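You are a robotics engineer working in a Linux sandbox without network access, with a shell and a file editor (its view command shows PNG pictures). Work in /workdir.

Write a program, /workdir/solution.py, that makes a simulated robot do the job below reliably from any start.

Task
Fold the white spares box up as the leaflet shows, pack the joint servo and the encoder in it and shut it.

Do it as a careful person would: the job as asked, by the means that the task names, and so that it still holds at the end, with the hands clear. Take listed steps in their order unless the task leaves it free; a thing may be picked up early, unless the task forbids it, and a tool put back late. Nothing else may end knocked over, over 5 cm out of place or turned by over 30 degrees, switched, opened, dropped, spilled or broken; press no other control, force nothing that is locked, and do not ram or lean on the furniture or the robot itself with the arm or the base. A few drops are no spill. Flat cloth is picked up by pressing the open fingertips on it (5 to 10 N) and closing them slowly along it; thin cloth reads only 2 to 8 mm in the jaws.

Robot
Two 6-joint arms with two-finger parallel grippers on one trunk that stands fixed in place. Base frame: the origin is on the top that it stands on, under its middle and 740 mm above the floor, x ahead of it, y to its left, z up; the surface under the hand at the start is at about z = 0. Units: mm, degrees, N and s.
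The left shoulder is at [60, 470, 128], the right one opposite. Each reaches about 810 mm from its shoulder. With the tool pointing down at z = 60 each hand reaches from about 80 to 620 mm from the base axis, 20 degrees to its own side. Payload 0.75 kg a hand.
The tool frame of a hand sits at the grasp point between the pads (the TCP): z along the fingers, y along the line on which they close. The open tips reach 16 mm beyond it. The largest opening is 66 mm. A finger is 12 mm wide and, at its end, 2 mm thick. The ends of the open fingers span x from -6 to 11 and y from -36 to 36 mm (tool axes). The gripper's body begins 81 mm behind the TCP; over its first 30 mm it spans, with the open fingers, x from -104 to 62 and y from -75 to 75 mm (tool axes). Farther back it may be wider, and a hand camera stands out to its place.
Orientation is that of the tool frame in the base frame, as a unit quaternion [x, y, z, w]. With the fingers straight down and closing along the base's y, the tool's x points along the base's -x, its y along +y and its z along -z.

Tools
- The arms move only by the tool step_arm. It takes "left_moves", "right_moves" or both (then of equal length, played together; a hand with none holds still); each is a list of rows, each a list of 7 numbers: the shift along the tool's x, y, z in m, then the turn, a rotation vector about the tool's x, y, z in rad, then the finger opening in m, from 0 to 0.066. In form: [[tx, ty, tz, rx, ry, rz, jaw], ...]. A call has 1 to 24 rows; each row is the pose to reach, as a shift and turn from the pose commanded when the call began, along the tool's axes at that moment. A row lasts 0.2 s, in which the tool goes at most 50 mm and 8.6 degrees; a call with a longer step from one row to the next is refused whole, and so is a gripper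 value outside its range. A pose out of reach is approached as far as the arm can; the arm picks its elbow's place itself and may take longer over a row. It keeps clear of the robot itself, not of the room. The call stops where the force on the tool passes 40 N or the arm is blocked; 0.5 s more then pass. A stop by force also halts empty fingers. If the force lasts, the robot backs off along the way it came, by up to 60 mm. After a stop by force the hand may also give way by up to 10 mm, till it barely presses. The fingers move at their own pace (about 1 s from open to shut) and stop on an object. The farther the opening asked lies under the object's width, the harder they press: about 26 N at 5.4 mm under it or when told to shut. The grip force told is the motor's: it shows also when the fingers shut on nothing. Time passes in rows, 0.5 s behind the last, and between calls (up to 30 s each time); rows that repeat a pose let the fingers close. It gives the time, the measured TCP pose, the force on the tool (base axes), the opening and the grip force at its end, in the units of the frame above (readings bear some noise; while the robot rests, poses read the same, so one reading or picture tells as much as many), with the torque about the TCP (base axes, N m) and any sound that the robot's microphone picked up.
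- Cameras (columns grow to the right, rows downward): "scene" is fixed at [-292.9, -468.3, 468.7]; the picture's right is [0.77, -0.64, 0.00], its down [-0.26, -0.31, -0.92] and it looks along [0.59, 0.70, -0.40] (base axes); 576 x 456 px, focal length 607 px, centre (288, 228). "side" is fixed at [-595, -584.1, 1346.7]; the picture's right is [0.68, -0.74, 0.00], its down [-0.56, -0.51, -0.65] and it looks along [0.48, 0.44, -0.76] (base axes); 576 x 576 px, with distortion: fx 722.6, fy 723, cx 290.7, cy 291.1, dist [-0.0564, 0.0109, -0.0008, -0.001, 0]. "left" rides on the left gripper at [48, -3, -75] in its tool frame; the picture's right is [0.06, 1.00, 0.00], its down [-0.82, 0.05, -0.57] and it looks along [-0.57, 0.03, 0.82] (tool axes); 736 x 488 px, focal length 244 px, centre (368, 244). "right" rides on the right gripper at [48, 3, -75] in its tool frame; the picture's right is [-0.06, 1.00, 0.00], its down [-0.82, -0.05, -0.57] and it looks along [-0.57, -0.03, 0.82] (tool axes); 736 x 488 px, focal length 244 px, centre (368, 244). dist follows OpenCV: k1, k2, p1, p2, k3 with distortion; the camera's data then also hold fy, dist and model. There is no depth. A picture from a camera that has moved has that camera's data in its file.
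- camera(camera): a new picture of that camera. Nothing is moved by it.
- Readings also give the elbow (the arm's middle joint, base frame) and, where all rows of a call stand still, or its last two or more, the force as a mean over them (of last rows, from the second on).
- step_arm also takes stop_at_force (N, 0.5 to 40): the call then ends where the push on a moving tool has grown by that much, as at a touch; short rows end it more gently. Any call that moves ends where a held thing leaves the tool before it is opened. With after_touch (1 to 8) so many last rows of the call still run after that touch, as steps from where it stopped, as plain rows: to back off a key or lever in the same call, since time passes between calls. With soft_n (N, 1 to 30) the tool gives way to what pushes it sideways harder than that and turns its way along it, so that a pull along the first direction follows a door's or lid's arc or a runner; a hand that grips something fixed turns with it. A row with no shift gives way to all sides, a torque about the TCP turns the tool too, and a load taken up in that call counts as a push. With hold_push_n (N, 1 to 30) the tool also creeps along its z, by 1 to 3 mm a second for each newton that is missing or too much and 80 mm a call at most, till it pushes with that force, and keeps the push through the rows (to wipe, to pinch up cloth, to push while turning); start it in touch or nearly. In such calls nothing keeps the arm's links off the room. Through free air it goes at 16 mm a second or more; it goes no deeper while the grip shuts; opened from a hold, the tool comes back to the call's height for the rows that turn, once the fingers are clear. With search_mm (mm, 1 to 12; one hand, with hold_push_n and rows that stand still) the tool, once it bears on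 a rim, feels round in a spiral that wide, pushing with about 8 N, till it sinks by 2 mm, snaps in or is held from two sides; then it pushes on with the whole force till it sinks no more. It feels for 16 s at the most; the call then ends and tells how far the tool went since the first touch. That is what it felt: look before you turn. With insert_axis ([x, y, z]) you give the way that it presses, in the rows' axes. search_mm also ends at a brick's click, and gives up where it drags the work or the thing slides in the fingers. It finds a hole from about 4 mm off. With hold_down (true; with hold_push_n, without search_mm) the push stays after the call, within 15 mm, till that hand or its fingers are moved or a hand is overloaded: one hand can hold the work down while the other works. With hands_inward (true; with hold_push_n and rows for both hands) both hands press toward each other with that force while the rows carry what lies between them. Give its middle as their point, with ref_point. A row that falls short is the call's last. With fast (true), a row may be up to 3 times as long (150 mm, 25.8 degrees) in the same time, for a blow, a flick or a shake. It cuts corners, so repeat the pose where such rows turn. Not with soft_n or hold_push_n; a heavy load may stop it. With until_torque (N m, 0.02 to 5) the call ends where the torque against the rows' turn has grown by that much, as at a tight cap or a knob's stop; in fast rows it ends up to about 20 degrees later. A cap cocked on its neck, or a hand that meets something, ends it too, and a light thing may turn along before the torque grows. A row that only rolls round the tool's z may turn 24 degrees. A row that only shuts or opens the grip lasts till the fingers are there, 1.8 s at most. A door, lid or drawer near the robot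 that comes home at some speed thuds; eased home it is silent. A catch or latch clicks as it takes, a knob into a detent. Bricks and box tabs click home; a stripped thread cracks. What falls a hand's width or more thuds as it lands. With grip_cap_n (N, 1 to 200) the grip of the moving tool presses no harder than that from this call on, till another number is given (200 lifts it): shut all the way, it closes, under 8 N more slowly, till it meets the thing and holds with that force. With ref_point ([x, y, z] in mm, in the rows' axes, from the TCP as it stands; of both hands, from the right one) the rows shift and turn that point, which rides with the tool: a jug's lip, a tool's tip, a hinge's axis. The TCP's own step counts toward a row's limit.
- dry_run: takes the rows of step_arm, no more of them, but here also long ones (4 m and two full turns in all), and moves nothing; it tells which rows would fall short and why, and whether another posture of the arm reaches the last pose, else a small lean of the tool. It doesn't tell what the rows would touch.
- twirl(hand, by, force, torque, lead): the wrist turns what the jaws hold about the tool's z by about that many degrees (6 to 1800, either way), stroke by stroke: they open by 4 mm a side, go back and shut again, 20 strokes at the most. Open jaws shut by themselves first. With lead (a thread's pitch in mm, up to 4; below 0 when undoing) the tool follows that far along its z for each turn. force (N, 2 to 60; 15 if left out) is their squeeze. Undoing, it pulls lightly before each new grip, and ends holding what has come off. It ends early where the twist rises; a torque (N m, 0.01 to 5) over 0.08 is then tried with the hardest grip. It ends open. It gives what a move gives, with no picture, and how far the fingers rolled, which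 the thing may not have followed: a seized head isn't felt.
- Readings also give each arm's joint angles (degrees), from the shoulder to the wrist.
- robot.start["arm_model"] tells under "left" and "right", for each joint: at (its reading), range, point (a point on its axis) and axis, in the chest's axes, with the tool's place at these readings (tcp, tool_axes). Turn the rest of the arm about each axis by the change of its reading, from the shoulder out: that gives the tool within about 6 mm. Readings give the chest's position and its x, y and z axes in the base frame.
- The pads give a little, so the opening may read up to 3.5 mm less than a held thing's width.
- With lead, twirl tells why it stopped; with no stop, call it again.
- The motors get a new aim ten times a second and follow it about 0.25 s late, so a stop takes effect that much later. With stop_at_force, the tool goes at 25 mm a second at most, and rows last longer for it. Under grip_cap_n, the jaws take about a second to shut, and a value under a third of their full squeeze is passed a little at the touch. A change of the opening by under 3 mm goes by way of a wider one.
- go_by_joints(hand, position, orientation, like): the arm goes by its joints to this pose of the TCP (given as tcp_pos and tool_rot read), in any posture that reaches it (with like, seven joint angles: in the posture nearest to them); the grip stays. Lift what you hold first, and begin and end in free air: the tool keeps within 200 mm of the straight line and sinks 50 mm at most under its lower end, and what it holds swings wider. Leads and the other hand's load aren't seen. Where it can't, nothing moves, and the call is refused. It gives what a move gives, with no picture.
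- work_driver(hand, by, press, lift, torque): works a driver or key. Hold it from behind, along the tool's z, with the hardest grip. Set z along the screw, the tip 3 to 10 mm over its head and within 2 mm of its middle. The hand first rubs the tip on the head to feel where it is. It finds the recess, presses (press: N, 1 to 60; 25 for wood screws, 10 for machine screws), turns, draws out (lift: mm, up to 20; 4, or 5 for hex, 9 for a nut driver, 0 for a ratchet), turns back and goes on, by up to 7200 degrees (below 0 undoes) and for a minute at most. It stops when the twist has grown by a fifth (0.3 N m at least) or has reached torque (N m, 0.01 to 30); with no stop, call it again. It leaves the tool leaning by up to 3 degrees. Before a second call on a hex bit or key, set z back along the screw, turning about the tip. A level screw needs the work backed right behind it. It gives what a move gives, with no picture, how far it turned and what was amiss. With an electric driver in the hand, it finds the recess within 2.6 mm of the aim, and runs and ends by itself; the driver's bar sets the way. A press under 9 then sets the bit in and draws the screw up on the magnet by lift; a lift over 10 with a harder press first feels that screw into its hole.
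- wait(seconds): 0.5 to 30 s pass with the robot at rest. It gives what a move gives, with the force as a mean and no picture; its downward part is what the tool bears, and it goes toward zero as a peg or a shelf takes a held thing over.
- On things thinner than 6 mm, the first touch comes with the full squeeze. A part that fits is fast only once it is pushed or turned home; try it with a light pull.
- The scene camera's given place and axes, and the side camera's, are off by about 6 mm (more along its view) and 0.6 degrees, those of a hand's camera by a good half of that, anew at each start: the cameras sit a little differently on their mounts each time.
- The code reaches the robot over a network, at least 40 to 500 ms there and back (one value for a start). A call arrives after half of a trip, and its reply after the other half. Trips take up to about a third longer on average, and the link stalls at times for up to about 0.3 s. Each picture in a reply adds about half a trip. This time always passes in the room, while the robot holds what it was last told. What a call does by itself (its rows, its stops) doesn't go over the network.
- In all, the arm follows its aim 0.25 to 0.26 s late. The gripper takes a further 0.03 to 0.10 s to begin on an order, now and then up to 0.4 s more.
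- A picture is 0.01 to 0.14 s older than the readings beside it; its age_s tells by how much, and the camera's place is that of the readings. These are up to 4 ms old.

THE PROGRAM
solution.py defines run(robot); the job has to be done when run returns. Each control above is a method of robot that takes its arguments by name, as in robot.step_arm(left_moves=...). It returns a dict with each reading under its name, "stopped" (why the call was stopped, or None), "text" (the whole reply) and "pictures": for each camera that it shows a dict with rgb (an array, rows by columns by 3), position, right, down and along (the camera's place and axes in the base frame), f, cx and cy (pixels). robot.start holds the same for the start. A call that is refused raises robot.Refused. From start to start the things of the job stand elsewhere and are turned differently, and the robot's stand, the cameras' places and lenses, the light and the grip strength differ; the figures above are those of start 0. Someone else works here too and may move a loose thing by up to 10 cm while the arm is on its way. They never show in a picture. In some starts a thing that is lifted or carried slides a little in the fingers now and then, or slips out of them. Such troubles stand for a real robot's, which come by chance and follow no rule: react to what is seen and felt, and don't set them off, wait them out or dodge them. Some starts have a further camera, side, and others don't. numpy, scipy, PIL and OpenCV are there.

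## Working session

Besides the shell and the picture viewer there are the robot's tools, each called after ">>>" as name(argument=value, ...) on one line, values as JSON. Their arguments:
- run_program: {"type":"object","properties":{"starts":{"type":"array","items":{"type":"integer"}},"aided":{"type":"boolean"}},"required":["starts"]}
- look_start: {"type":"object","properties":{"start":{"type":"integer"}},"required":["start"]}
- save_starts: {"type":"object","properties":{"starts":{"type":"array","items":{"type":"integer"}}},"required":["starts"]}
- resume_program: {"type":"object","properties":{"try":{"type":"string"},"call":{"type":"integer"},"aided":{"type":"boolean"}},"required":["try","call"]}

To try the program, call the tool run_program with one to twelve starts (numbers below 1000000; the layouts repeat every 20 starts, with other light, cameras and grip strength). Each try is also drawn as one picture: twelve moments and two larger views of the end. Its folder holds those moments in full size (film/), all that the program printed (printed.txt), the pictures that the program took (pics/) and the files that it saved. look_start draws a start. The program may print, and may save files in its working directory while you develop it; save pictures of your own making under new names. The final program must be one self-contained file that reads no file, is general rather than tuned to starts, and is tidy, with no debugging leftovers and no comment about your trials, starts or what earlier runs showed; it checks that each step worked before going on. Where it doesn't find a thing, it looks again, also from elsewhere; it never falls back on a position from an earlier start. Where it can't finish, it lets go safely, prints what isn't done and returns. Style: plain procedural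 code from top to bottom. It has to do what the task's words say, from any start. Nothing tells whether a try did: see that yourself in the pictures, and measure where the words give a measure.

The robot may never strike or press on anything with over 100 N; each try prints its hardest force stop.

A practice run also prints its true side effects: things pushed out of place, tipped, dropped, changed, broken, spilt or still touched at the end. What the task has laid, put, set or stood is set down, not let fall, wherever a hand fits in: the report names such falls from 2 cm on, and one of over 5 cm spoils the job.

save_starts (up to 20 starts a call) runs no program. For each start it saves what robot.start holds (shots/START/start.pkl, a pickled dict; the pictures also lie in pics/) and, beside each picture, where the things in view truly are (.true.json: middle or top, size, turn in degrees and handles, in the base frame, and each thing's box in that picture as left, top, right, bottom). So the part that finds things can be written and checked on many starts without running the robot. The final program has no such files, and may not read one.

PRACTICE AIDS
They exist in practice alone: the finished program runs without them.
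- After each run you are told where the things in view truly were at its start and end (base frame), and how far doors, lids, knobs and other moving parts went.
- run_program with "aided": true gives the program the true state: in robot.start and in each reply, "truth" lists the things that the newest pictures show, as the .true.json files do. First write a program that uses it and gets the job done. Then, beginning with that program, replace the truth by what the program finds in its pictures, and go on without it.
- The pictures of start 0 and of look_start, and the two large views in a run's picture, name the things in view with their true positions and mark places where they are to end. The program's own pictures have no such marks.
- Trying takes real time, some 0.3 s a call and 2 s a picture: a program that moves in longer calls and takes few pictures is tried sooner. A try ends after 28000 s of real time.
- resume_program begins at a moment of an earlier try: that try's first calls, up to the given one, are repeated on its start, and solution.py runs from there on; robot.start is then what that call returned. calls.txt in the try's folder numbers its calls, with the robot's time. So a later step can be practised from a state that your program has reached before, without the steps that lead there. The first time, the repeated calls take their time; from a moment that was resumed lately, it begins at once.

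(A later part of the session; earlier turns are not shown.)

```bash
cd /workdir; cat dev/motion.py; cat dev/task.py
```

```text
import numpy as np
from scipy.spatial.transform import Rotation as Rot

HANDS = ("left", "right")
X, Y, Z = np.eye(3)
DOWN = np.diag([-1.0, 1.0, -1.0])
TIP = np.array([3.0, 0.0, 16.0])
USED = [0, 1, 3, 4, 5, 6]
STIFFNESS = np.array([150.0, 190.0, 290.0, 70.0, 50.0, 10.0])

arms = {}
box = {}
state = {}


def turn(axis, degrees):
    x, y, z = axis
    c, s = np.cos(np.radians(degrees)), np.sin(np.radians(degrees))
    return c * np.eye(3) + s * np.array([[0, -z, y], [z, 0, -x], [-y, x, 0]]) + (1 - c) * np.outer(axis, axis)


def from_vector(v):
    n = np.linalg.norm(v)
    return np.eye(3) if n < 1e-12 else turn(v / n, np.degrees(n))


def to_vector(R):
    return Rot.from_matrix(R).as_rotvec()


def forward(hand, q):
    arm = arms[hand]
    R, t, axes, points = np.eye(3), np.zeros(3), [], []
    for axis, point, angle in zip(arm["axes"], arm["points"], q - arm["at"]):
        axes.append(R @ axis)
        points.append(R @ point + t)
        Q = turn(axis, angle)
        t, R = t + R @ (point - Q @ point), R @ Q
    return R @ arm["tcp"] + t, R @ arm["tool"], np.array(axes), np.array(points)


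def inverse(hand, p, R, q):
    q = np.array(q, float)
    for _ in range(40):
        here, Q, axes, points = forward(hand, q)
        miss = np.r_[p - here, 200 * to_vector(R @ Q.T)]
        if np.linalg.norm(miss) < 0.01:
            break
        J = np.c_[np.cross(axes, here - points), 200 * axes].T
        step = np.degrees(np.linalg.solve(J.T @ J + 9 * np.eye(6), J.T @ miss))
        q += step * min(1.0, 20 / abs(step).max())
    return q


def note(reply):
    for hand in HANDS:
        arm = arms[hand]
        p, R = np.array(reply[hand + "_tcp_pos"]), Rot.from_quat(reply[hand + "_tool_rot"]).as_matrix()
        arm["read"] = p, R
        arm["q"] = inverse(hand, p, R, np.array(reply[hand + "_joint angles"])[USED])
        arm["width"] = reply[hand + "_grip_width"]
        arm["force"] = np.array(reply[hand + "_wrist_force"])
    return reply


def set_up_arms(start):
    chest, chest_axes = np.array(start["chest position"]), np.array(start["chest axes"])
    for hand in HANDS:
        m = start["arm_model"][hand]
        axes = np.array(m["axis"])[USED] @ chest_axes
        arms[hand] = dict(
            at=np.array(m["at"])[USED], limits=np.array(m["range"])[USED],
            axes=axes / np.linalg.norm(axes, axis=1)[:, None],
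            points=np.array(m["point"])[USED] @ chest_axes + chest,
            tcp=np.array(m["tcp"]) @ chest_axes + chest,
            tool=Rot.from_matrix((np.array(m["tool_axes"]) @ chest_axes).T).as_matrix(),
            offset=np.zeros(6), mount=np.zeros(6), jaw=66.0, push=np.zeros(3))
    note(start)
    for arm in arms.values():
        arm["sent"] = arm["read"]


def tip_pose(hand, q=None):
    p, R = forward(hand, (arms[hand]["q"] if q is None else q) + arms[hand]["offset"])[:2]
    return p + R @ TIP, R


def anchor(robot, hand):
    arm = arms[hand]
    p, R = arm["read"]
    r = note(robot.go_by_joints(hand=hand, position=list(p), orientation=list(Rot.from_matrix(R).as_quat())))
    arm["sent"] = p, R
    arm["aim"] = inverse(hand, p, R, arm["q"])
    return r


def posture(yaw=0, x=0, y=0):
    """Fingers down, turned by yaw about the vertical, the wrist leaning toward +x and +y by so many degrees."""
    return from_vector(np.radians([-y, x, 0.0])) @ turn(Z, yaw) @ DOWN


def at(x, y, z, R, jaw=0, speed=100, offset=0, push=(0, 0, 0)):
    """A waypoint in the box's frame, for the point between the fingertips that lies offset along the closing line."""
    tip = np.array([x, y, z], float) - offset * R[:, 1]
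    return box["p"] + box["R"] @ tip, box["R"] @ R, jaw, speed, box["R"] @ push


class Trouble(Exception):
    pass


def solve(hand, tip, R, near):
    """The joint readings that put the fingertips there, or None if the arm can't."""
    arm = arms[hand]
    q = inverse(hand, tip - R @ TIP, R, near + arm["offset"]) - arm["offset"]
    within = (q > arm["limits"][:, 0] + 1).all() and (q < arm["limits"][:, 1] - 1).all()
    return q if within and np.linalg.norm(tip_pose(hand, q)[0] - tip) < 0.5 else None


def command(hand, q, trend, push):
    """The pose to ask for so that soft joints with friction get to q and the fingertips push with that force."""
    p, R, axes, points = forward(hand, q)
    wrist = p - 200 * R[:, 2]
    weights = [(1, 0.8, (points[1] + points[2]) / 2), (2, 0.7, (points[2] + wrist) / 2), (5, 0.9, p - R @ [10, 0, 110])]
    load = sum((np.arange(6) <= joint) * mass * (np.cross(place - points, -9.81e-3 * Z) * axes).sum(1)
               for joint, mass, place in weights)
    sag = load * [0, 0.187, 0.1, 0.6, 0.4, 0]
    stiction = np.array([0.17, 0.43 + 0.11 * abs(load[1]), 0.52, 0.14, 0.21, 0.15])
    torque = (np.cross(p + R @ TIP - points, push) * axes).sum(1) / 1000
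    return forward(hand, q - sag + stiction * trend * (1 - 0.025 * np.linalg.norm(push)) + np.degrees(torque / STIFFNESS))[:2]


def glide(robot, **paths):
    options = {k: paths.pop(k) for k in list(paths) if k not in HANDS}
    legs = max(len(path) for path in paths.values())
    poses = {hand: [] for hand in paths}
    last = {hand: tip_pose(hand, arms[hand]["aim"]) + (arms[hand]["jaw"], arms[hand]["push"]) for hand in paths}
    for leg in range(legs):
        goals = {hand: path[min(leg, len(path) - 1)] for hand, path in paths.items()}
        count = 1
        for hand, (p, R, jaw, speed, push) in goals.items():
            count = max(count, np.linalg.norm(p - last[hand][0]) / (0.2 * speed),
                        np.degrees(np.linalg.norm(to_vector(R @ last[hand][1].T))) / 7,
                        np.linalg.norm(push - last[hand][3]) / 5)
        count = int(np.ceil(count - 0.01))
        for hand, (p, R, jaw, _, push) in goals.items():
            p0, R0, _, push0 = last[hand]
            swing = to_vector(R @ R0.T)
            for s in np.arange(1, count + 1) / count:
                poses[hand].append((p0 + s * (p - p0), from_vector(s * swing) @ R0, jaw, push0 + s * (push - push0)))
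            last[hand] = p, R, jaw, push
    commands, ends = {hand: [] for hand in paths}, {}
    for hand in paths:
        q, trend = arms[hand]["aim"], np.zeros(6)
        for tip, R, jaw, push in poses[hand]:
            before, q = q, solve(hand, tip, R, q)
            if q is None:
                raise Trouble(f"the {hand} hand can't reach {tip.round()}")
            trend = np.clip(trend + (q - before) / 0.15, -1, 1)
            commands[hand].append(command(hand, q, trend, push) + (jaw,))
        commands[hand] += [commands[hand][-1], command(hand, q, 0, push) + (jaw,)]
        ends[hand] = dict(aim=q, jaw=jaw, push=push)
    total = len(next(iter(commands.values())))
    for part in np.array_split(np.arange(total), -(-total // 24)):
        rows = {}
        for hand in paths:
            p0, R0 = arms[hand]["sent"]
            rows[hand + "_moves"] = [[*map(float, (p - p0) @ R0 / 1000), *map(float, to_vector(R0.T @ R)), float(jaw) / 1000]
                                     for p, R, jaw in (commands[hand][k] for k in part)]
            arms[hand]["sent"] = commands[hand][part[-1]][:2]
        reply = note(robot.step_arm(**rows, **options))
        hitches = [str(value) for key, value in reply.items() if value and (key == "stopped" or "out of reach" in key)]
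        if hitches:
            for hand in paths:
                arms[hand].update(sent=arms[hand]["read"], aim=arms[hand]["q"], push=np.zeros(3))
            raise Trouble(hitches[0])
    for hand in paths:
        arms[hand].update(ends[hand])
    robot.mark()
    return reply
from vision import *

SIDE = {"left": 1, "right": -1}
WORK_PLACE, WORK_YAW = np.array([205.0, 45.0, 0.0]), 0.0


def parked(hand):
    return np.array([260.0, 310.0 * SIDE[hand], 210.0]), posture(), 66, 200, np.zeros(3)


def look_pose(hand, target, R, distance=170):
    tip = target - distance * R[:, 2]
    tip[0] = np.clip(tip[0], 170, 310)
    return tip, R, 66, 200, np.zeros(3)


def survey(robot, hand, shots):
    views = []
    for along, yaw, lean_x, lean_y in shots:
        s = SIDE[hand]
        target = box["p"] + box["R"] @ [0, along, 0]
        glide(robot, **{hand: [look_pose(hand, target, posture(s * yaw, lean_x, s * lean_y))]})
        view = photograph(robot, hand)
        if match_blank(view, box["p"], box["yaw"]):
            views.append(view)
    return views


def calibrate_on_blank(robot):
    score, place, yaw = find_blank([make_view(name, p) for name, p in robot.start["pictures"].items()])
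    set_box(place, yaw)
    views = []
    glide(robot, left=[parked("left")], right=[parked("right")])
    for hand, places in (("left", (120, 60, 0, -40, 40)), ("right", (-60, -90, -40, -100, -20))):
        shots = zip(places, (-75, -35, 0, 40, 80), (0, 20, -20, 10, -10), (25, 5, 15, 30, 10))
        views += survey(robot, hand, shots)
        glide(robot, **{hand: [parked(hand)]})
    state["groups"] = [views]
    print("calibrated", len(views), calibrate(state["groups"]), box["p"], box["yaw"])


def in_box(p):
    return (p - box["p"]) @ box["R"]


def drag(robot, place, yaw):
    spots = {"left": (0, 170), "right": (0, -110)}
    R = {hand: posture(0, 0, 25 * SIDE[hand]) for hand in HANDS}

    def both(z, speed, shift=None):
        return {hand: [at(*(np.array(spots[hand]) + (shift[hand] if shift else 0)), z, R[hand], 0, speed)] for hand in HANDS}

    glide(robot, **both(60, 200))
    glide(robot, **both(12, 80))
    glide(robot, **both(CARD - 6, 30))
    robot.say('pressed', *HANDS)
    set_box([*place[:2], box["p"][2]], yaw)
    glide(robot, **both(CARD - 6, 60))
    robot.say('dragged', *HANDS)
    lag = {hand: spots[hand] - in_box(tip_pose(hand)[0])[:2] for hand in HANDS}
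    glide(robot, **both(CARD - 6, 30, lag))
    robot.say('dragged', *HANDS)
    spots = {hand: in_box(tip_pose(hand)[0])[:2] for hand in HANDS}
    glide(robot, **both(CARD - 6, 30))
    glide(robot, **both(60, 80))


def other(hand):
    return HANDS[1 - HANDS.index(hand)]


def holding(hand, x, y, z=CARD, jaw=50, speed=30, push=(0, 0, 0), lean=30):
    return at(x, y, z, posture(-90 * SIDE[hand], 0, lean * SIDE[hand]), jaw, speed, 0, push)


def hold(hand, x, y, jaw=50):
    """The way of a hand that comes to hold the card down with both fingertips."""
    return [holding(hand, x, y, 75, jaw, 200), holding(hand, x, y, 16, jaw, 120), holding(hand, x, y, CARD + 3, jaw),
            holding(hand, x, y, CARD + 3, jaw, push=(0, 0, -18))]


def unhold(hand, x, y, jaw=50):
    return [holding(hand, x, y, CARD + 3, jaw), holding(hand, x, y, 16, jaw, 60), holding(hand, x, y, 75, jaw, 150)]


def crease_pose(hand, crease, outward, jaw, lean):
    """Poses, measured from a crease, of the pad that works the panel beyond it."""
    u = np.array([*outward, 0.0])
    flip = SIDE[hand] * u[0] + u[1]
    upright = np.c_[np.cross(flip * u, -Z), flip * u, -Z]

    def pose(out, z, push=(0, 0), speed=50, away=0):
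        R = turn(X, -away * SIDE[hand]) @ turn(np.cross(u, Z), lean) @ upright
        return at(*(crease + out * u[:2]), z, R, jaw, speed, flip * jaw / 2, push[0] * u + push[1] * Z)
    return pose


def spoke(degrees):
    return np.array([np.cos(np.radians(degrees)), np.sin(np.radians(degrees))])


def raise_edge(robot, hand, crease, outward, width, rest):
    """Presses a pad against a panel's edge and lifts it. Gives the panel's angle, or 0 if the edge slipped off."""
    jaw, lean, pull = (66, -5, 12) if rest < 5 else (30, -10, 8)
    pose = crease_pose(hand, crease, outward, jaw, lean)
    reach, gap = width * spoke(rest)
    depth = min(gap, 9)
    down = (0, -8 * (gap < 12))
    glide(robot, **{hand: [pose(width + 7, gap + 14, speed=120), pose(width + 7, gap - depth, speed=30), pose(width + 7, gap - depth, down)]})
    glide(robot, **{hand: [pose(reach, gap - depth, (-pull, down[1] / 2), 15)]})
    angles = np.linspace(rest, max(rest + 32, 45 * (rest >= 5)), 4)[1:]
    glide(robot, **{hand: [pose(*(width * spoke(a) - [0, depth]), -pull * spoke(a) + 5 * spoke(a + 90), 20) for a in angles]})
    robot.say('raised', hand)
    tip, R = tip_pose(hand)
    tip = in_box(tip) - [*crease, 0]
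    out = tip[:2] @ outward + arms[hand]["width"] / 2 * spoke(lean)[0]
    up = tip[2] + arms[hand]["width"] / 2 * spoke(lean)[1] + depth
    print('    radius', np.hypot(out, up).round(1), 'angle', np.degrees(np.arctan2(up, out)).round(1))
    return np.degrees(np.arctan2(up, out)) if np.hypot(out, up) > width - 9 else 0


def fold_up(robot, hand, crease, outward, width, angle, wait, away=25):
    pose = crease_pose(hand, crease, outward, 30, -10)
    rest = 0
    for _ in range(5):
        reached = raise_edge(robot, hand, crease, outward, width, rest)
        if reached and rest >= 5:
            break
        rest = max(rest, 0.57 * reached - 7)
        glide(robot, **{hand: [crease_pose(hand, crease, outward, arms[hand]["jaw"], -7)(*place) for place in ((width - 6, 26), (width + 7, 24))]})
        robot.say('left', hand)

    def behind(a, force=5):
        place = 0.74 * width * spoke(a) + CARD / 2 * (spoke(a - 90) + [0, 1])
        return pose(*place, force * spoke(a + 90), away=away * min(1, (a - 45) / 60))

    glide(robot, **{hand: [pose(0.42 * width, 0.7 * width, (-5, 0), away=away / 3)] + [behind(a) for a in np.linspace(90, angle, 4)]})
    robot.say('folded', hand, other(hand))
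    robot.wait(seconds=wait)
    glide(robot, **{hand: [behind(a, 0) for a in np.linspace(angle, 70, 4)[1:]] + [pose(0.5 * width, 80, speed=120, away=away)]})
    robot.say('rest', hand)


def ear_pose(hand, sx):
    """Poses of a hand that grips an ear from above, for given angles of the side and of the ear."""
    sy = SIDE[hand]

    def pose(side, ear, jaw, rise=0, speed=60):
        tilt = turn(Y, sx * (90 - side))
        swing = tilt @ turn(Z, sx * sy * ear)
        place = [76.5 * sx, 78.2 * sy - 1.5, CARD / 2] + swing @ [0, 40 * sy, 27 + rise]
        return at(*place, swing @ posture(-90 * sy), jaw, speed)
    return pose


def fold_ear(robot, hand, sx, side, angle):
    pose = ear_pose(hand, sx)
    glide(robot, **{hand: [pose(side, 0, 36, 60, 200), pose(side, 0, 36, 0, 100)]})
    glide(robot, grip_cap_n=200, **{hand: [pose(side, 0, 0)] * 4})
    glide(robot, **{hand: [pose(82, a, 0) for a in np.linspace(0, angle, 8)[1:]]})
    glide(robot, **{hand: [pose(82, a, 0) for a in np.linspace(angle, 85, 4)[1:]] + [pose(82, 85, 24)] * 2 + [pose(82, 85, 24, 60, 100)]})
    robot.say('rest', hand)
```

```bash
cd /workdir; cat dev/vision.py; cat dev/harness.py; cat solution.py
```

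```text
import cv2
import numpy as np
from scipy.ndimage import map_coordinates
from scipy.optimize import least_squares
from motion import *

CARD = 3.0


def mirrored(half):
    return half + [(-x, y) for x, y in half[::-1]]


def paired(name, parent, point, axis, outline):
    flip = np.array([-1, 1])
    return {"right " + name: (parent.replace("*", "right"), point, axis, outline),
            "left " + name: (parent.replace("*", "left"), point * flip, axis * -flip, (outline * flip)[::-1])}


# Each panel: its parent, a point on its crease, the crease's direction and its outline as it lies flat.
PANELS = {
    "floor": (None, None, None, mirrored([(76.5, -83.1), (76.5, 80.1)])),
    **paired("side", "floor", (76.5, 0), (0, -1), [(76.5, -79.7), (125.4, -79.7), (125.4, 76.7), (76.5, 76.7)]),
    **paired("front ear", "* side", (0, -79.7), (-1, 0), [(79.8, -79.7), (79.8, -139.6), (113.3, -139.6), (123.5, -119.6), (123.5, -79.7)]),
    **paired("back ear", "* side", (0, 76.7), (1, 0), [(79.7, 76.7), (123.3, 76.7), (123.3, 113), (113.7, 133), (79.7, 133)]),
    "front wall": ("floor", (0, -83.1), (-1, 0), mirrored([(78, -132.1), (78, -83.1)])),
    "wall top": ("front wall", (0, -132.1), (-1, 0), mirrored([(74, -139.1), (74, -132.1)])),
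    "inner wall": ("wall top", (0, -139.1), (-1, 0), mirrored([(24, -185.9), (25.5, -188.9), (58, -188.9), (59.5, -185.9), (70.8, -185.9), (73.6, -139.1)])),
    "back wall": ("floor", (0, 80.1), (1, 0), mirrored([(76.4, 80.1), (76.4, 128.8)])),
    "lid": ("back wall", (0, 128.8), (1, 0), mirrored([(72, 128.8), (72, 281.7)])),
    **paired("lid wing", "lid", (72, 0), (0, -1), [(72, 135.1), (81.2, 137.5), (91.6, 145.6), (101.5, 158.9), (112.5, 179.5), (112.5, 258.8), (72, 274.3)]),
    "lid flap": ("lid", (0, 281.7), (1, 0), mirrored([(66.9, 281.7), (55.1, 321.5)])),
}
SLOT = np.array([(23.6, -78.8), (23.6, -74.3), (60.4, -74.3), (60.4, -78.8)])


def panel_frames(angles):
    frames = {"floor": (np.eye(3), np.zeros(3))}
    for name, (parent, point, axis, _) in list(PANELS.items())[1:]:
        R, t = frames[parent]
        pivot, Q = np.array([*point, CARD / 2]), turn(np.array([*axis, 0.0]), angles.get(name, 0))
        frames[name] = R @ Q, t + R @ (pivot - Q @ pivot)
    return frames


def inside(polygon, points):
    a, b = polygon[:, None], np.roll(polygon, -1, 0)[:, None]
    x, y = points[:, 0], points[:, 1]
    crossing = (a[..., 1] > y) != (b[..., 1] > y)
    return (crossing & (x < a[..., 0] + (y - a[..., 1]) * (b[..., 0] - a[..., 0]) / (b[..., 1] - a[..., 1] + 1e-12))).sum(0) % 2 == 1


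def cut_edges(spacing=4.0):
    """Points along the cut edges of the flat blank, with their outward normals and their panels."""
    outlines = [(name, np.array(panel[3], float)) for name, panel in PANELS.items()]
    found = []
    for name, outline in outlines + [("floor", SLOT), ("floor", (SLOT * [-1, 1])[::-1])]:
        for a, b in zip(outline, np.roll(outline, -1, 0)):
            length = np.linalg.norm(b - a)
            normal = np.array([b[1] - a[1], a[0] - b[0]]) / length
            count = int((length - 2) // spacing)
            for s in (np.arange(count) + 0.5) / max(count, 1):
                p = a + (b - a) * s
                if not any(inside(o, (p + normal * 0.7)[None])[0] for n, o in outlines if n != name):
                    found.append((name, [*p, CARD], [*normal, 0]))
    return [np.array(column) for column in zip(*found)]


EDGE_PANEL, EDGE_POINT, EDGE_NORMAL = cut_edges()


def make_view(name, picture):
    axes = Rot.from_matrix(np.array([picture["right"], picture["down"], picture["along"]]).T).as_matrix()
    view = dict(name=name, rgb=np.asarray(picture["rgb"]), p=np.array(picture["position"], float), R=axes,
                f=np.array([picture["f"], picture.get("fy", picture["f"])]),
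                centre=np.array([picture["cx"], picture["cy"]]) - 0.5, k1=picture.get("dist", [0])[0])
    if name in HANDS:
        view["q"] = arms[name]["q"].copy()
    return view


def camera_pose(view, offset=None, mount=None):
    if view["name"] not in HANDS:
        return view["p"], view["R"]
    arm = arms[view["name"]]
    offset, mount = (arm["offset"], arm["mount"]) if offset is None else (offset, mount)
    if "on tool" not in view:
        p, R = forward(view["name"], view["q"])[:2]
        view["on tool"] = (view["p"] - p) @ R, R.T @ view["R"]
    p, R = forward(view["name"], view["q"] + offset)[:2]
    return p + R @ (view["on tool"][0] + mount[:3]), R @ from_vector(np.radians(mount[3:])) @ view["on tool"][1]


def project(view, pose, points):
    local = (points - pose[0]) @ pose[1]
    plane = local[..., :2] / np.maximum(local[..., 2:], 1e-3)
    plane = plane * (1 + view["k1"] * np.minimum((plane ** 2).sum(-1, keepdims=True), 1))
    pixels = view["centre"] + view["f"] * plane
    height, width = view["rgb"].shape[:2]
    seen = (local[..., 2] > 15) & (pixels > 2).all(-1) & (pixels < [width - 3, height - 3]).all(-1)
    return pixels, seen


def table_grid(cell, low=(-200, -500), high=(700, 700)):
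    xs, ys = np.meshgrid(np.arange(low[0], high[0], cell), np.arange(low[1], high[1], cell), indexing="ij")
    return np.stack([xs, ys, np.zeros(xs.shape)], -1).astype(float)


def card_evidence(view):
    """Per pixel +1 for the colour of card, -1 for that of the table and 0 for anything else."""
    rgb = cv2.GaussianBlur(view["rgb"].astype(np.float32), (0, 0), 1.0) + 4
    tint, light = np.log(rgb[..., 1] / rgb[..., 0]), rgb[..., 1]
    pixels, seen = project(view, camera_pose(view), table_grid(8, (50, -250), (450, 400)))
    u, v = pixels[seen].round().astype(int).T
    if len(u) < 100:
        return np.zeros(light.shape, np.float32)
    lit = light[v, u] > 0.5 * np.percentile(light[v, u], 90)
    low, high = np.percentile(tint[v, u][lit], [8, 85])
    if high - low < 0.08:
        return np.zeros(light.shape, np.float32)
    table_light = np.median(light[v, u][lit & (tint[v, u] > (low + high) / 2)])
    card = (tint < (low + high) / 2) & (tint > low - 0.5 * (high - low)) & (light > 0.8 * table_light)
    table = (tint > (low + high) / 2) & (light > 0.55 * table_light)
    return card.astype(np.float32) - table


def find_blank(views, near=None):
    """Slides and turns the blank's outline over the table till it fits the pictures best: score, place, yaw."""
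    cell, reach = 5, 68
    grid = table_grid(cell)
    votes = np.zeros(grid.shape[:2], np.float32)
    for view in views:
        pixels, seen = project(view, camera_pose(view), grid)
        pixels = np.where(seen[..., None], pixels, -9).astype(np.float32)
        votes += cv2.remap(card_evidence(view), pixels[..., 0], pixels[..., 1], cv2.INTER_LINEAR)
    votes = np.pad(np.clip(votes, -1, 1), reach)
    yaws, too_far = range(-180, 180, 3), 0
    if near:
        yaws = near[1] + np.arange(-9, 9.1, 1.5)
        too_far = np.linalg.norm(grid - near[0], axis=-1) > 45
    best = -np.inf, None, None
    for yaw in yaws:
        shape = np.zeros((2 * reach + 1,) * 2, np.uint8)
        for panel in PANELS.values():
            corners = np.array(panel[3]) @ turn(Z, yaw)[:2, :2].T / cell + reach
            cv2.fillPoly(shape, [np.round(corners[:, ::-1] * 16).astype(np.int32)], 1, shift=4)
        shape = cv2.morphologyEx(shape, cv2.MORPH_CLOSE, np.ones((3, 3)))
        rim = cv2.dilate(shape, np.ones((9, 9))) - shape
        pattern = np.float32(shape - 0.7 * cv2.erode(shape, np.ones((9, 9))) - 1.0 * rim)
        score = cv2.matchTemplate(votes, pattern, cv2.TM_CCORR) / abs(pattern).sum() - too_far
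        i, j = np.unravel_index(score.argmax(), score.shape)
        if score[i, j] > best[0]:
            best = score[i, j], grid[i, j], float(yaw)
    return best


def robot_mask(view):
    """Marks the black parts of the robot, which hide the work."""
    if "mask" not in view:
        light = cv2.GaussianBlur(view["rgb"].astype(np.float32), (0, 0), 1.0)[..., 1]
        dark = (light < 0.42 * np.percentile(light, 92)).astype(np.uint8)
        view["mask"] = cv2.dilate(cv2.morphologyEx(dark, cv2.MORPH_OPEN, np.ones((11, 11))), np.ones((9, 9)))
    return view["mask"]


def seek_edges(view, pose, points, normals, reach):
    """Looks across each cut edge for the step from card to something darker."""
    if "red" not in view:
        view["red"] = np.log(cv2.GaussianBlur(view["rgb"][..., 0].astype(np.float32), (0, 0), 0.7) + 20)
    pixels, seen = project(view, pose, points)
    along = project(view, pose, points + np.cross(normals, Z))[0] - pixels
    across = along[:, ::-1] * [1, -1] / (np.linalg.norm(along, axis=1)[:, None] + 1e-9)
    across *= np.sign((across * (project(view, pose, points + normals)[0] - pixels)).sum(1))[:, None]
    steps = np.arange(-reach - 1, reach + 1.01, 0.5)
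    line = (pixels[:, None] + across[:, None] * steps[:, None]).T[::-1]
    profile = map_coordinates(view["red"], line, order=1, mode="nearest").T
    hidden = map_coordinates(robot_mask(view), line, order=0, cval=1).T[:, 1:-1]
    drop = (profile[:, :-2] - profile[:, 2:]) * (hidden == 0)
    i, j = np.arange(len(drop)), np.clip(drop.argmax(1), 1, drop.shape[1] - 2)
    before, peak, after = drop[i, j - 1], drop[i, j], drop[i, j + 1]
    shift = steps[j + 1] + np.clip(0.25 * (before - after) / np.minimum(before - 2 * peak + after, -1e-6), -0.5, 0.5)
    good = seen & (peak > 0.035)
    return points[good], (pixels + across * shift[:, None])[good], across[good]


def edge_misses(view, pose, matches):
    points, pixels, across = matches
    return ((project(view, pose, points)[0] - pixels) * across).sum(1)


def seen_from_box(pose, place, yaw):
    R = turn(Z, yaw)
    return (pose[0] - place) @ R, R.T @ pose[1]


def match_blank(view, place, yaw):
    """Draws the blank's outline onto its edges in one picture; tells whether they agree."""
    _, place, yaw = find_blank([view], (place, yaw))
    p, R = seen_from_box(camera_pose(view), place, yaw)

    def moved(x):
        swing = from_vector(x[3:] / 200)
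        return swing @ (p - pivot) + pivot + x[:3], swing @ R

    pivot, x = p * [1, 1, 0], np.zeros(6)
    for reach in (14, 9, 6, 4, 3, 2):
        matches = seek_edges(view, moved(x), EDGE_POINT, EDGE_NORMAL, reach)
        if len(matches[0]) < 50:
            return False
        x = least_squares(lambda x: np.r_[edge_misses(view, moved(x), matches), 0.05 * x], x,
                          loss="cauchy", f_scale=max(0.5, reach / 5)).x
    misses = abs(edge_misses(view, moved(x), matches))
    view["matches"] = [part[misses < 1] for part in matches]
    p, R = moved(x)
    heading = camera_pose(view)[1] @ R.T
    view["blank yaw"] = np.degrees(np.arctan2(heading[1, 0], heading[0, 0]))
    view["blank place"] = (camera_pose(view)[0] - heading @ p) * [1, 1, 0]
    return (misses < 1).sum() >= 60 and np.median(misses) < 0.35


def calibrate(groups):
    """Finds the joints' offsets, the cameras' mounts and the blank's pose in each group of pictures."""
    spread = np.r_[np.tile([0.4, 0.4, 0.4, 2, 2, 2, 5, 5, 5, 0.4, 0.4, 0.4], 2), 1.0]

    def misses(x):
        found = [0.7 * x[:25] / spread]
        for group, (px, py, yaw) in zip(groups, x[25:].reshape(-1, 3)):
            for view in group:
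                own = x[12 * HANDS.index(view["name"]):][:12]
                pose = seen_from_box(camera_pose(view, own[:6], own[6:]), np.array([px, py, x[24]]), yaw)
                found.append(edge_misses(view, pose, view["matches"]) * 0.5)
        return np.concatenate(found)

    first = [arms[hand][key] for hand in HANDS for key in ("offset", "mount")] + [[0]]
    first += [[*group[-1]["blank place"][:2], group[-1]["blank yaw"]] for group in groups]
    fit = least_squares(misses, np.concatenate(first), loss="soft_l1", f_scale=1.0, x_scale="jac")
    for k, hand in enumerate(HANDS):
        arms[hand].update(offset=fit.x[12 * k:12 * k + 6], mount=fit.x[12 * k + 6:12 * k + 12])
    set_box(np.array([*fit.x[-3:-1], fit.x[24]]), fit.x[-1])
    return 2 * np.sqrt(np.mean(fit.fun[25:] ** 2))


def set_box(place, yaw):
    box.update(p=np.array(place, float), yaw=yaw, R=turn(Z, yaw))


def photograph(robot, name):
    return make_view(name, robot.camera(camera=name)["pictures"][name])
import pickle,time,numpy as np,os,copy
np.set_printoptions(precision=1,suppress=True,linewidth=200)
SHORT={'right side':'RS','left side':'LS','right front ear':'RFE','left front ear':'LFE','right back ear':'RBE','left back ear':'LBE','front wall':'FW','wall top':'WT','inner wall':'IW','back wall':'BW','lid':'LID','lid flap':'FL','right lid wing':'RW','left lid wing':'LW'}
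class Rec:
    def __init__(s,robot,M,n0=0):
        s.robot=robot;s.start=robot.start;s.Refused=robot.Refused;s.n=n0;s.M=M;s.t0=time.time();s.truth=robot.start.get('truth',[]);s.t=robot.start.get('t',0);s.log=[];s.marks={};s.known={t['name']:t for t in s.truth}
    def __getattr__(s,name):
        f=getattr(s.robot,name)
        def call(*a,**k):
            r=f(*a,**k);s.n+=1;s.t=r.get('t',s.t)
            if r.get('truth'): s.truth=r['truth'];s.known.update({t['name']:t for t in s.truth})
            for key in r:
                if 'sound' in key or 'heard' in key or 'micro' in key: print('   call',s.n,key,r[key])
            if name=='camera':
                os.makedirs('cams',exist_ok=True)
                pickle.dump(dict(name=k.get('camera'),pic=r['pictures'][k.get('camera')],truth=r.get('truth'),state=s.snapshot()),open(f'cams/{s.n:04d}.pkl','wb'))
            s.log.append((s.n,name,k,{a:b for a,b in r.items() if a not in('pictures','text')}))
            return r
        return call
    def snapshot(s): return {'arms':s.M.arms,'box':s.M.box,'state':{k:v for k,v in s.M.state.items() if k!='groups'}}
    def mark(s):
        s.marks[s.n]=pickle.dumps(s.snapshot());pickle.dump(s.marks,open('marks.pkl','wb'))
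    def check(s,name):
        s.mark();print(f'== checkpoint {name}: call {s.n}, t {s.t}, real {time.time()-s.t0:.0f}')
    def load(s,run,n):
        import glob
        f=glob.glob(f'/workdir/runs/{run}*/ck_{n}.pkl')
        d=pickle.load(open(f[0],'rb')) if f else pickle.loads(pickle.load(open(glob.glob(f'/workdir/runs/{run}*/marks.pkl')[0],'rb'))[n])
        for k,v in d.items(): getattr(s.M,k).clear();getattr(s.M,k).update(v)
        s.n=n
        for a in s.M.arms.values(): a.setdefault('push',np.zeros(3))
    def angles(s):
        o=[]
        for t in s.truth:
            n=t['name'].replace('white spares box ','')
            if n in SHORT and abs(t['now'])>=1: o.append(f"{SHORT[n]}={t['now']:.0f}")
            if n=='white spares box': o.insert(0,f"box{[int(v) for v in t['centre']]},{t['yaw']:.0f},t{t['tilt']}")
        return ' '.join(o)
    def say(s,label,*hands):
        M=s.M;o=''
        for h in hands:
            p=(M.tip_pose(h)[0]-M.box['p'])@M.box['R'];a=(M.tip_pose(h,M.arms[h]['aim'])[0]-M.box['p'])@M.box['R']
            o+=f" {h[0]}{p} err{p-a} F{(M.arms[h]['force']@M.box['R']).round(0)} w{M.arms[h]['width']}"
        print(f'[{s.n}] {label}{o} | {s.angles()}')
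    def dump(s): pickle.dump(s.log,open('log.pkl','wb'))
    def true_pose(s):
        T={t['name'].replace('white spares box ',''):t for t in s.truth}
        b=T['white spares box'];ys=[]
        for n,off in(('right side',-90),('left side',90),('front wall',180),('back wall',0)):
            if n in T: ys.append((np.degrees(np.arctan2(T[n]['axis'][1],T[n]['axis'][0]))-off+180)%360-180)
        yaw=np.mean(ys+[b['yaw']]);R=s.M.turn(s.M.Z,yaw)
        ps=[np.array(b['centre'])+R@[0,1.5,0]]
        for n,c in(('right side',(76.5,-1.5)),('left side',(-76.5,-1.5)),('front wall',(0,-83.1)),('back wall',(0,80.1))):
            if n in T: ps.append(np.array(T[n]['pivot'])-R@[*c,0])
        return np.mean(ps,0)*[1,1,0],yaw
    def sync(s):
        M=s.M;p,yaw=s.true_pose()
        if 'gauge' not in M.state: M.state['gauge']=(M.box['p']-p,M.box['yaw']-yaw)
        g=M.state['gauge'];M.set_box(p+g[0],yaw+g[1])
    def ang(s,name): return s.known['white spares box '+name]['now']
    def dry(s,label,**paths):
        M=s.M;rows={};n=max(len(p) for p in paths.values())
        for h,path in paths.items():
            p0,R0=M.arms[h]['sent'];q=M.arms[h]['aim'];rows[h+'_moves']=[]
            for k in range(n):
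                tip,R,jaw=path[min(k,len(path)-1)][:3]
                q=M.inverse(h,tip-R@M.TIP,R,q);p=tip-R@M.TIP
                rows[h+'_moves'].append([*map(float,(p-p0)@R0/1000),*map(float,M.to_vector(R0.T@R)),jaw/1000])
        r=s.robot.dry_run(**rows);s.n+=1
        print(label,'->',r['text'][:420].replace('\n',' | '))
import sys; sys.path.insert(0,'/workdir/dev')
import task as M
from task import *
from harness import Rec
def run(robot):
    robot=Rec(robot,M); robot.load('034',96); robot.sync()
    c,u=np.array([0,-135.6]),(0,-1);width=50.3
    H=lambda z,speed=30,push=(0,0,0):at(0,30,z,posture(0,0,35),0,speed,0,push)
    pose=crease_pose('right',c,u,66,-5)
    glide(robot,right=[pose(57,90,speed=200)],left=[H(100,150)])
    photograph(robot,'scene');photograph(robot,'right')
    glide(robot,left=[H(16,100),H(4),H(4,push=(0,-5,-19))])
    robot.check('held')
    glide(robot,right=[pose(width + 7, 14, speed=120), pose(width + 7, 0, speed=30), pose(width + 7, 0, (0,-8))])
    glide(robot,right=[pose(width,0,(-12,-4),15)]);robot.say('pull','right','left')
    for a in (15,30,45,60):
        glide(robot,right=[pose(*(width * spoke(a)), -11 * spoke(a) + 4 * spoke(a + 90), 20)]);robot.say(str(a),'right')
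    glide(robot,right=[pose(*width*spoke(40)),pose(57,30)]);robot.say('rest','right','left')
    robot.check('started')
    pose=crease_pose('right',np.array([0,-83.1]),u,30,-10)
    glide(robot,right=[pose(110,2),pose(100,2,(-5,0),20)]);robot.say('in','right')
    for out,z in ((90,20),(75,40),(55,58),(35,70),(15,76),(-5,78),(-20,76)):
        glide(robot,right=[pose(out,z,(-3,1))]);robot.say(str((out,z)),'right')
    glide(robot,right=[pose(15,76),pose(70,66),pose(90,130)]);robot.say('rest','right','left')
    robot.check('curled')
    robot.dump()
```

```bash
cd /workdir; cat dev/clear.py; cat tmp/c1.py; cat tmp/off.py; cat tmp/mont.py; ls runs/035_start11 runs/035_start11/*/ ; cat runs/035_start11/printed.txt; ls start0 start0/pics
```

```text
"""offline clearance model (design aid)"""
from task import *
from scipy.spatial import cKDTree
def boxpts(lo,hi,d=6):
    ax=[np.linspace(a,b,max(2,int((b-a)/d)+1)) for a,b in zip(lo,hi)]
    G=np.stack(np.meshgrid(*ax,indexing='ij'),-1).reshape(-1,3)
    return G[(np.isclose(G,lo)|np.isclose(G,hi)).any(1)]
def grip_parts(jaw):
    f=[]
    for z in np.arange(16,-82,-4.):
        d=16-z
        q=boxpts((-3-.19*d,jaw/2,z),(9+.13*d,jaw/2+2+.364*d,z+.01),4);f+=[q,q*[1,-1,1]]
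    cyl=np.array([(30*np.cos(a),30*np.sin(a),z) for a in np.arange(0,6.28,.25) for z in np.arange(-215,-110,6)])
    return dict(finger=np.vstack(f),rail=boxpts((-22,-75,-110),(22,75,-81)),cam=boxpts((22,-20,-97),(64,20,-72)),d405=boxpts((-118,-23,-145),(-22,23,-92)),body=cyl)
def hand_pts(hand,wp,q=None):
    tip,R,jaw=wp[:3];P={k:tip-R@TIP+v@R.T for k,v in grip_parts(jaw).items()}
    if q is not None:
        pts=forward(hand,q)[3];w=tip-R@TIP-200*R[:,2];a=pts[2];d=(a-w)/np.linalg.norm(a-w);e1=np.cross(d,Z);e1/=np.linalg.norm(e1);e2=np.cross(d,e1)
        P['arm']=np.array([w+d*s+30*(np.cos(t)*e1+np.sin(t)*e2) for s in np.arange(-20,250,8) for t in np.arange(0,6.28,.3)])
    return P
def panel_pts(angles,d=4):
    o={}
    for n,(R,t) in panel_frames(angles).items():
        ol=np.array(PANELS[n][3],float);g=np.stack(np.meshgrid(np.arange(ol[:,0].min()+.01,ol[:,0].max(),d),np.arange(ol[:,1].min()+.01,ol[:,1].max(),d)),-1).reshape(-1,2)
        g=np.vstack([g[inside(ol,g)]]+[a+(b-a)*np.linspace(0,1,20)[:,None] for a,b in zip(ol,np.roll(ol,-1,0))])
        o[n]=box['p']+(np.c_[g,np.full(len(g),1.5)]@R.T+t)@box['R'].T
    return o
def pole():
    a=[(48*np.cos(t),48*np.sin(t),z) for t in np.arange(0,6.28,.15) for z in np.arange(0,45,6)]
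    a+=[(38*np.cos(t),38*np.sin(t),z) for t in np.arange(0,6.28,.15) for z in np.arange(45,120,6)]
    a+=[(-140*s+25*np.cos(t),25*np.sin(t),80+530*s) for t in np.arange(0,6.28,.2) for s in np.arange(0,1,.015)]
    return {'pole':np.array(a)}
def gap(A,B):
    best=(1e9,'')
    for kb,b in B.items():
        T=cKDTree(b)
        for ka,a in A.items():
            best=min(best,(T.query(a)[0].min(),f'{ka}-{kb}'))
    return f'{best[1]} {best[0]:.0f}'
def report(label,angles=None,**wps):
    P={};o=label+': '
    for h,wp in wps.items():
        q=solve(h,wp[0],wp[1],inverse(h,wp[0]-wp[1]@TIP,wp[1],np.array([SIDE[h]*-70+0*arms[h]['aim'][0],20,70,0,70,0])*0+arms[h]['aim']))
        P[h]=hand_pts(h,wp,q);body={k:v for k,v in P[h].items() if k!='finger'};allp=np.vstack(list(P[h].values()))
        o+=f"{h[0]}[q {'NO' if q is None else q.round().astype(int)} {gap(P[h],pole())} zmin {min(v[:,2].min() for v in body.values()):.0f} leaf {(allp[:,0]-.51*allp[:,2]).max():.0f}"
        if angles is not None: o+=' '+gap(body,panel_pts(angles))+' '+gap({'finger':P[h]['finger']},{k:v for k,v in panel_pts(angles).items() if k!='floor'})
        o+='] '
    if len(P)==2: o+=gap(P['left'],P['right'])
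    print(o)
from off import *
load('007',44)
from clear import *
set_box([205,30,0],0)
for s in (1,-1):
  for yy in (0,45):
    c,u=np.array([76.5*s,yy]),(s,0)
    pose=crease_pose('left',c,u)
    for name,wp in (('start',pose(55,0)),('90',pose(1.5,36,away=19)),('140',pose(-27,25,away=25))):
        report(f'{s} {yy} {name}',{'right side':80} if s<0 else None,left=wp,right=holding('right',-25*s,yy,6))
import sys,pickle,glob;sys.path.insert(0,'/workdir/dev')
import task as M
from task import *
np.set_printoptions(precision=1,suppress=True,linewidth=200)
def load(run,n):
    f=glob.glob(f'/workdir/runs/{run}*/ck_{n}.pkl')
    d=pickle.load(open(f[0],'rb')) if f else pickle.loads(pickle.load(open(glob.glob(f'/workdir/runs/{run}*/marks.pkl')[0],'rb'))[n])
    for k,v in d.items(): getattr(M,k).clear();getattr(M,k).update(v)
import sys,cv2,numpy as np
def mont(files,cols,out,scale=1.0,labels=None):
    ims=[cv2.imread(f) if isinstance(f,str) else f for f in files]
    ims=[cv2.resize(i,None,fx=scale,fy=scale,interpolation=cv2.INTER_AREA if scale<1 else cv2.INTER_CUBIC) for i in ims]
    h=max(i.shape[0] for i in ims);w=max(i.shape[1] for i in ims)
    rows=(len(ims)+cols-1)//cols
    M=np.zeros((rows*h,cols*w,3),np.uint8)
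    for k,i in enumerate(ims):
        r,c=divmod(k,cols)
        M[r*h:r*h+i.shape[0],c*w:c*w+i.shape[1]]=i
        t=labels[k] if labels else (files[k].split('/')[-1] if isinstance(files[k],str) else str(k))
        cv2.putText(M,str(t),(c*w+3,r*h+14),0,0.5,(0,0,255),1)
    cv2.imwrite(out,M)
if __name__=='__main__':
    mont(sys.argv[4:],int(sys.argv[2]),sys.argv[1],float(sys.argv[3]))
runs/035_start11:
calls.txt
cams
film
film.png
log.pkl
marks.pkl
pics
printed.txt
solution.py

runs/035_start11/cams/:
0099.pkl
0100.pkl

runs/035_start11/film/:
00_168s.png
01_179s.png
02_189s.png
03_201s.png
04_213s.png
05_225s.png
06_254s.png
07_269s.png
08_270s.png
09_284s.png
10_300s.png
11_308s.png

runs/035_start11/pics/:
136_scene.json
136_scene.png
137_right.json
137_right.png
== checkpoint held: call 101, t 273.5, real 16
[103] pull r[  -0.  -152.3    3.7] err[-0.   0.7  0.8] F[ -7. -23.   6.] w66.0 l[ 1.7 30.1  2.9] err[ 1.7  0.1 -1.1] F[ 0.  9. 20.] w0.0 | box[212, 40, 1],6,t0 RBE=78 LBE=78 RFE=78 LFE=78 RS=75 LS=81
[104] 15 r[   0.4 -151.8    9. ] err[ 0.4 -0.5 -6.9] F[ -3. -20.  -5.] w66.0 | box[212, 41, 1],6,t0 FW=3 RBE=78 LBE=78 RFE=78 LFE=78 RS=75 LS=81
[105] 30 r[   0.7 -148.    23.5] err[ 0.7 -1.7 -4.6] F[ -2. -17.   2.] w66.0 | box[212, 41, 1],6,t0 IW=13 WT=12 RBE=78 LBE=78 RFE=78 LFE=78 RS=75 LS=81
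[106] 45 r[   1.2 -133.8   38. ] err[ 1.2  4.5 -0.4] F[ -2. -11.   2.] w65.9 | box[213, 41, 1],6,t0 IW=40 WT=13 RBE=78 LBE=78 RFE=78 LFE=78 RS=75 LS=81
[107] 60 r[  -0.2 -122.    44.9] err[-0.2  5.9 -1.5] F[-2. -8. -0.] w65.9 | box[213, 41, 1],6,t0 IW=53 WT=12 FW=4 RBE=78 RFE=78 LBE=78 LFE=78 RS=75 LS=81
[108] rest r[   0.1 -160.1   32.5] err[ 0.1 -0.4 -0.4] F[ 1. -0. -2.] w65.9 l[ 2.2 30.9  2.8] err[ 2.2  0.9 -1.2] F[ 2.  5. 16.] w0.0 | box[213, 41, 2],6,t0 IW=25 WT=1 RBE=78 LBE=78 RS=75 RFE=78 LS=81 LFE=78
== checkpoint started: call 108, t 288.4, real 44
[109] in r[   1.7 -164.6    7. ] err[1.7 3.7 2.4] F[-0. -4.  1.] w30.9 | box[213, 41, 2],6,t0 IW=19 WT=-1 RBE=78 LBE=78 RS=75 LS=81 RFE=78 LFE=78
[110] (90, 20) r[   1.5 -156.6   24.7] err[1.5 1.7 2.1] F[-2. -3. -1.] w30.6 | box[213, 41, 1],6,t0 IW=34 WT=4 FW=2 RBE=78 LBE=78 RS=75 RFE=78 LFE=78 LS=81
[111] (75, 40) r[   1.2 -141.4   44.5] err[1.2 1.9 1.9] F[1. 0. 0.] w30.6 | box[212, 41, 1],6,t0 IW=44 WT=9 FW=10 RBE=78 LBE=78 RFE=78 LFE=78 RS=75 LS=81
[112] (55, 58) r[   1.1 -121.3   63. ] err[1.1 2.  2.4] F[ 0. -3. -3.] w30.6 | box[212, 41, 1],6,t0 IW=49 WT=12 RBE=78 FW=24 LBE=78 RFE=78 LFE=78 RS=75 LS=81
[113] (35, 70) r[  0.7 -99.3  76. ] err[0.7 4.  3.4] F[ 1. -1.  1.] w30.6 | box[212, 41, 1],6,t0 IW=52 WT=12 RBE=78 LBE=78 FW=42 RFE=78 LFE=78 RS=75 LS=81
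[114] (15, 76) r[  0.9 -78.8  84. ] err[0.9 4.5 5.4] F[-0. -1.  0.] w30.5 | box[212, 41, 2],6,t0 IW=49 WT=11 RBE=78 LBE=78 FW=60 RFE=79 LFE=81 RS=74 LS=78
[115] (-5, 78) r[  1.  -60.   86.5] err[1.  3.3 5.9] F[-1. -3.  1.] w30.5 | box[212, 41, 1],6,t0 IW=43 WT=9 RBE=78 LBE=78 FW=76 RFE=84 RS=73 LFE=86 LS=77
[116] (-20, 76) r[  0.5 -44.8  84.4] err[0.5 3.5 5.8] F[-2. -7. -3.] w30.2 | box[212, 41, 1],6,t0 IW=42 WT=8 RBE=78 LBE=78 FW=88 RFE=90 RS=73 LFE=89 LS=77
[117] rest r[   0.6 -157.4  133.4] err[0.6 0.9 0.8] F[-1. -0. -2.] w29.8 l[ 1.9 30.6  2.7] err[ 1.9  0.6 -1.3] F[ 1.  4. 17.] w0.0 | box[212, 41, 2],6,t0 RBE=78 LBE=78 RS=73 IW=27 LS=77 WT=1 RFE=78 LFE=78 FW=43
== checkpoint curled: call 117, t 307.9, real 79
start0:
pics

start0/pics:
000_left.json
000_left.png
000_right.json
000_right.png
000_scene.json
000_scene.png
000_side.json
000_side.png
```

View /workdir/runs/035_start11/film.png

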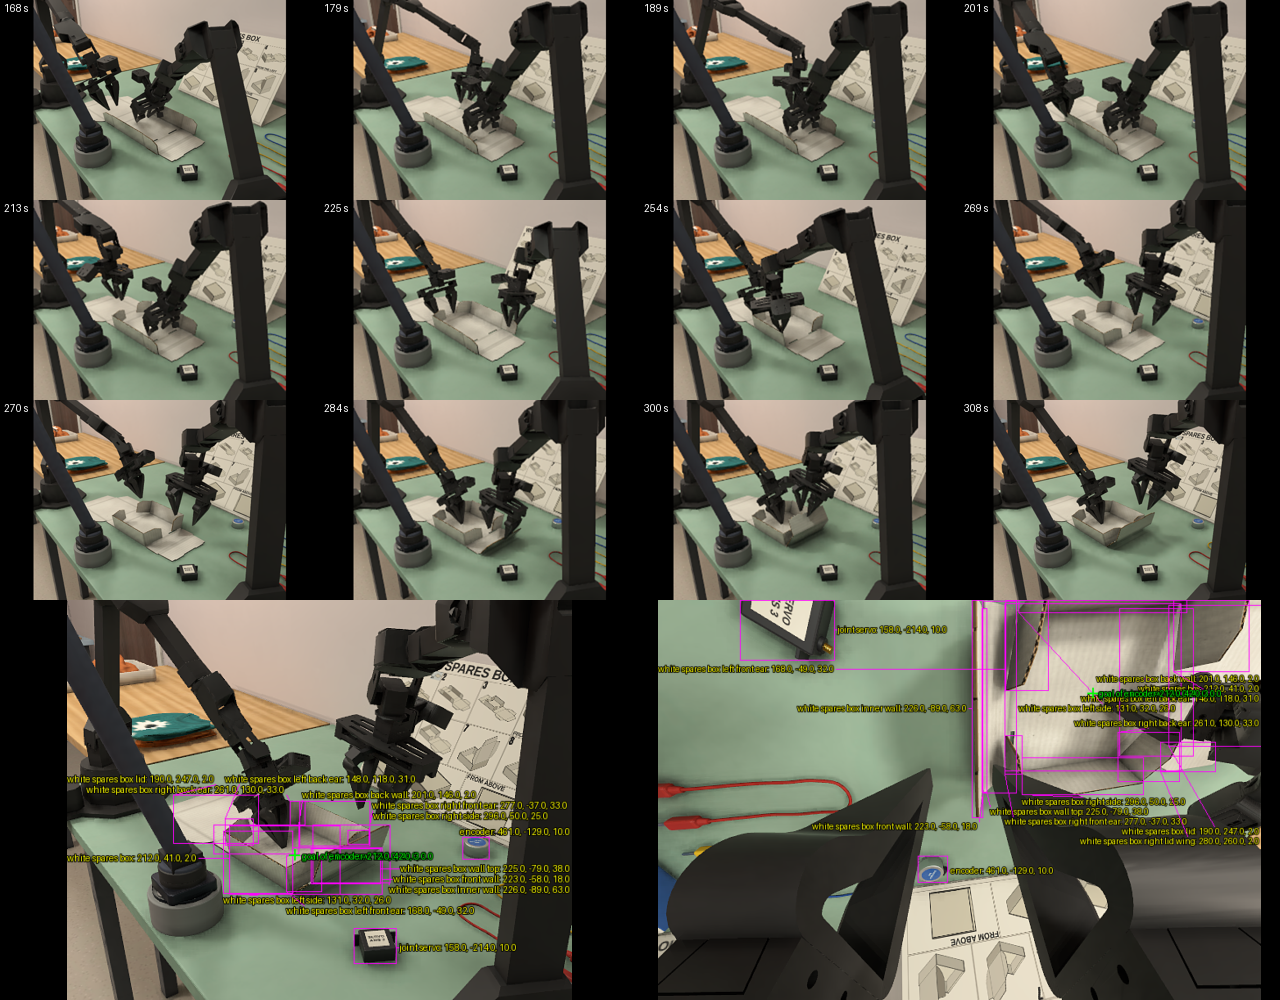

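```bash
cd /workdir; python tmp/mont.py tmp/m1.png 2 1.0 runs/035_start11/pics/136_scene.png runs/035_start11/pics/137_right.png start0/pics/000_scene.png start0/pics/000_right.png
```

```text
(no output)
```

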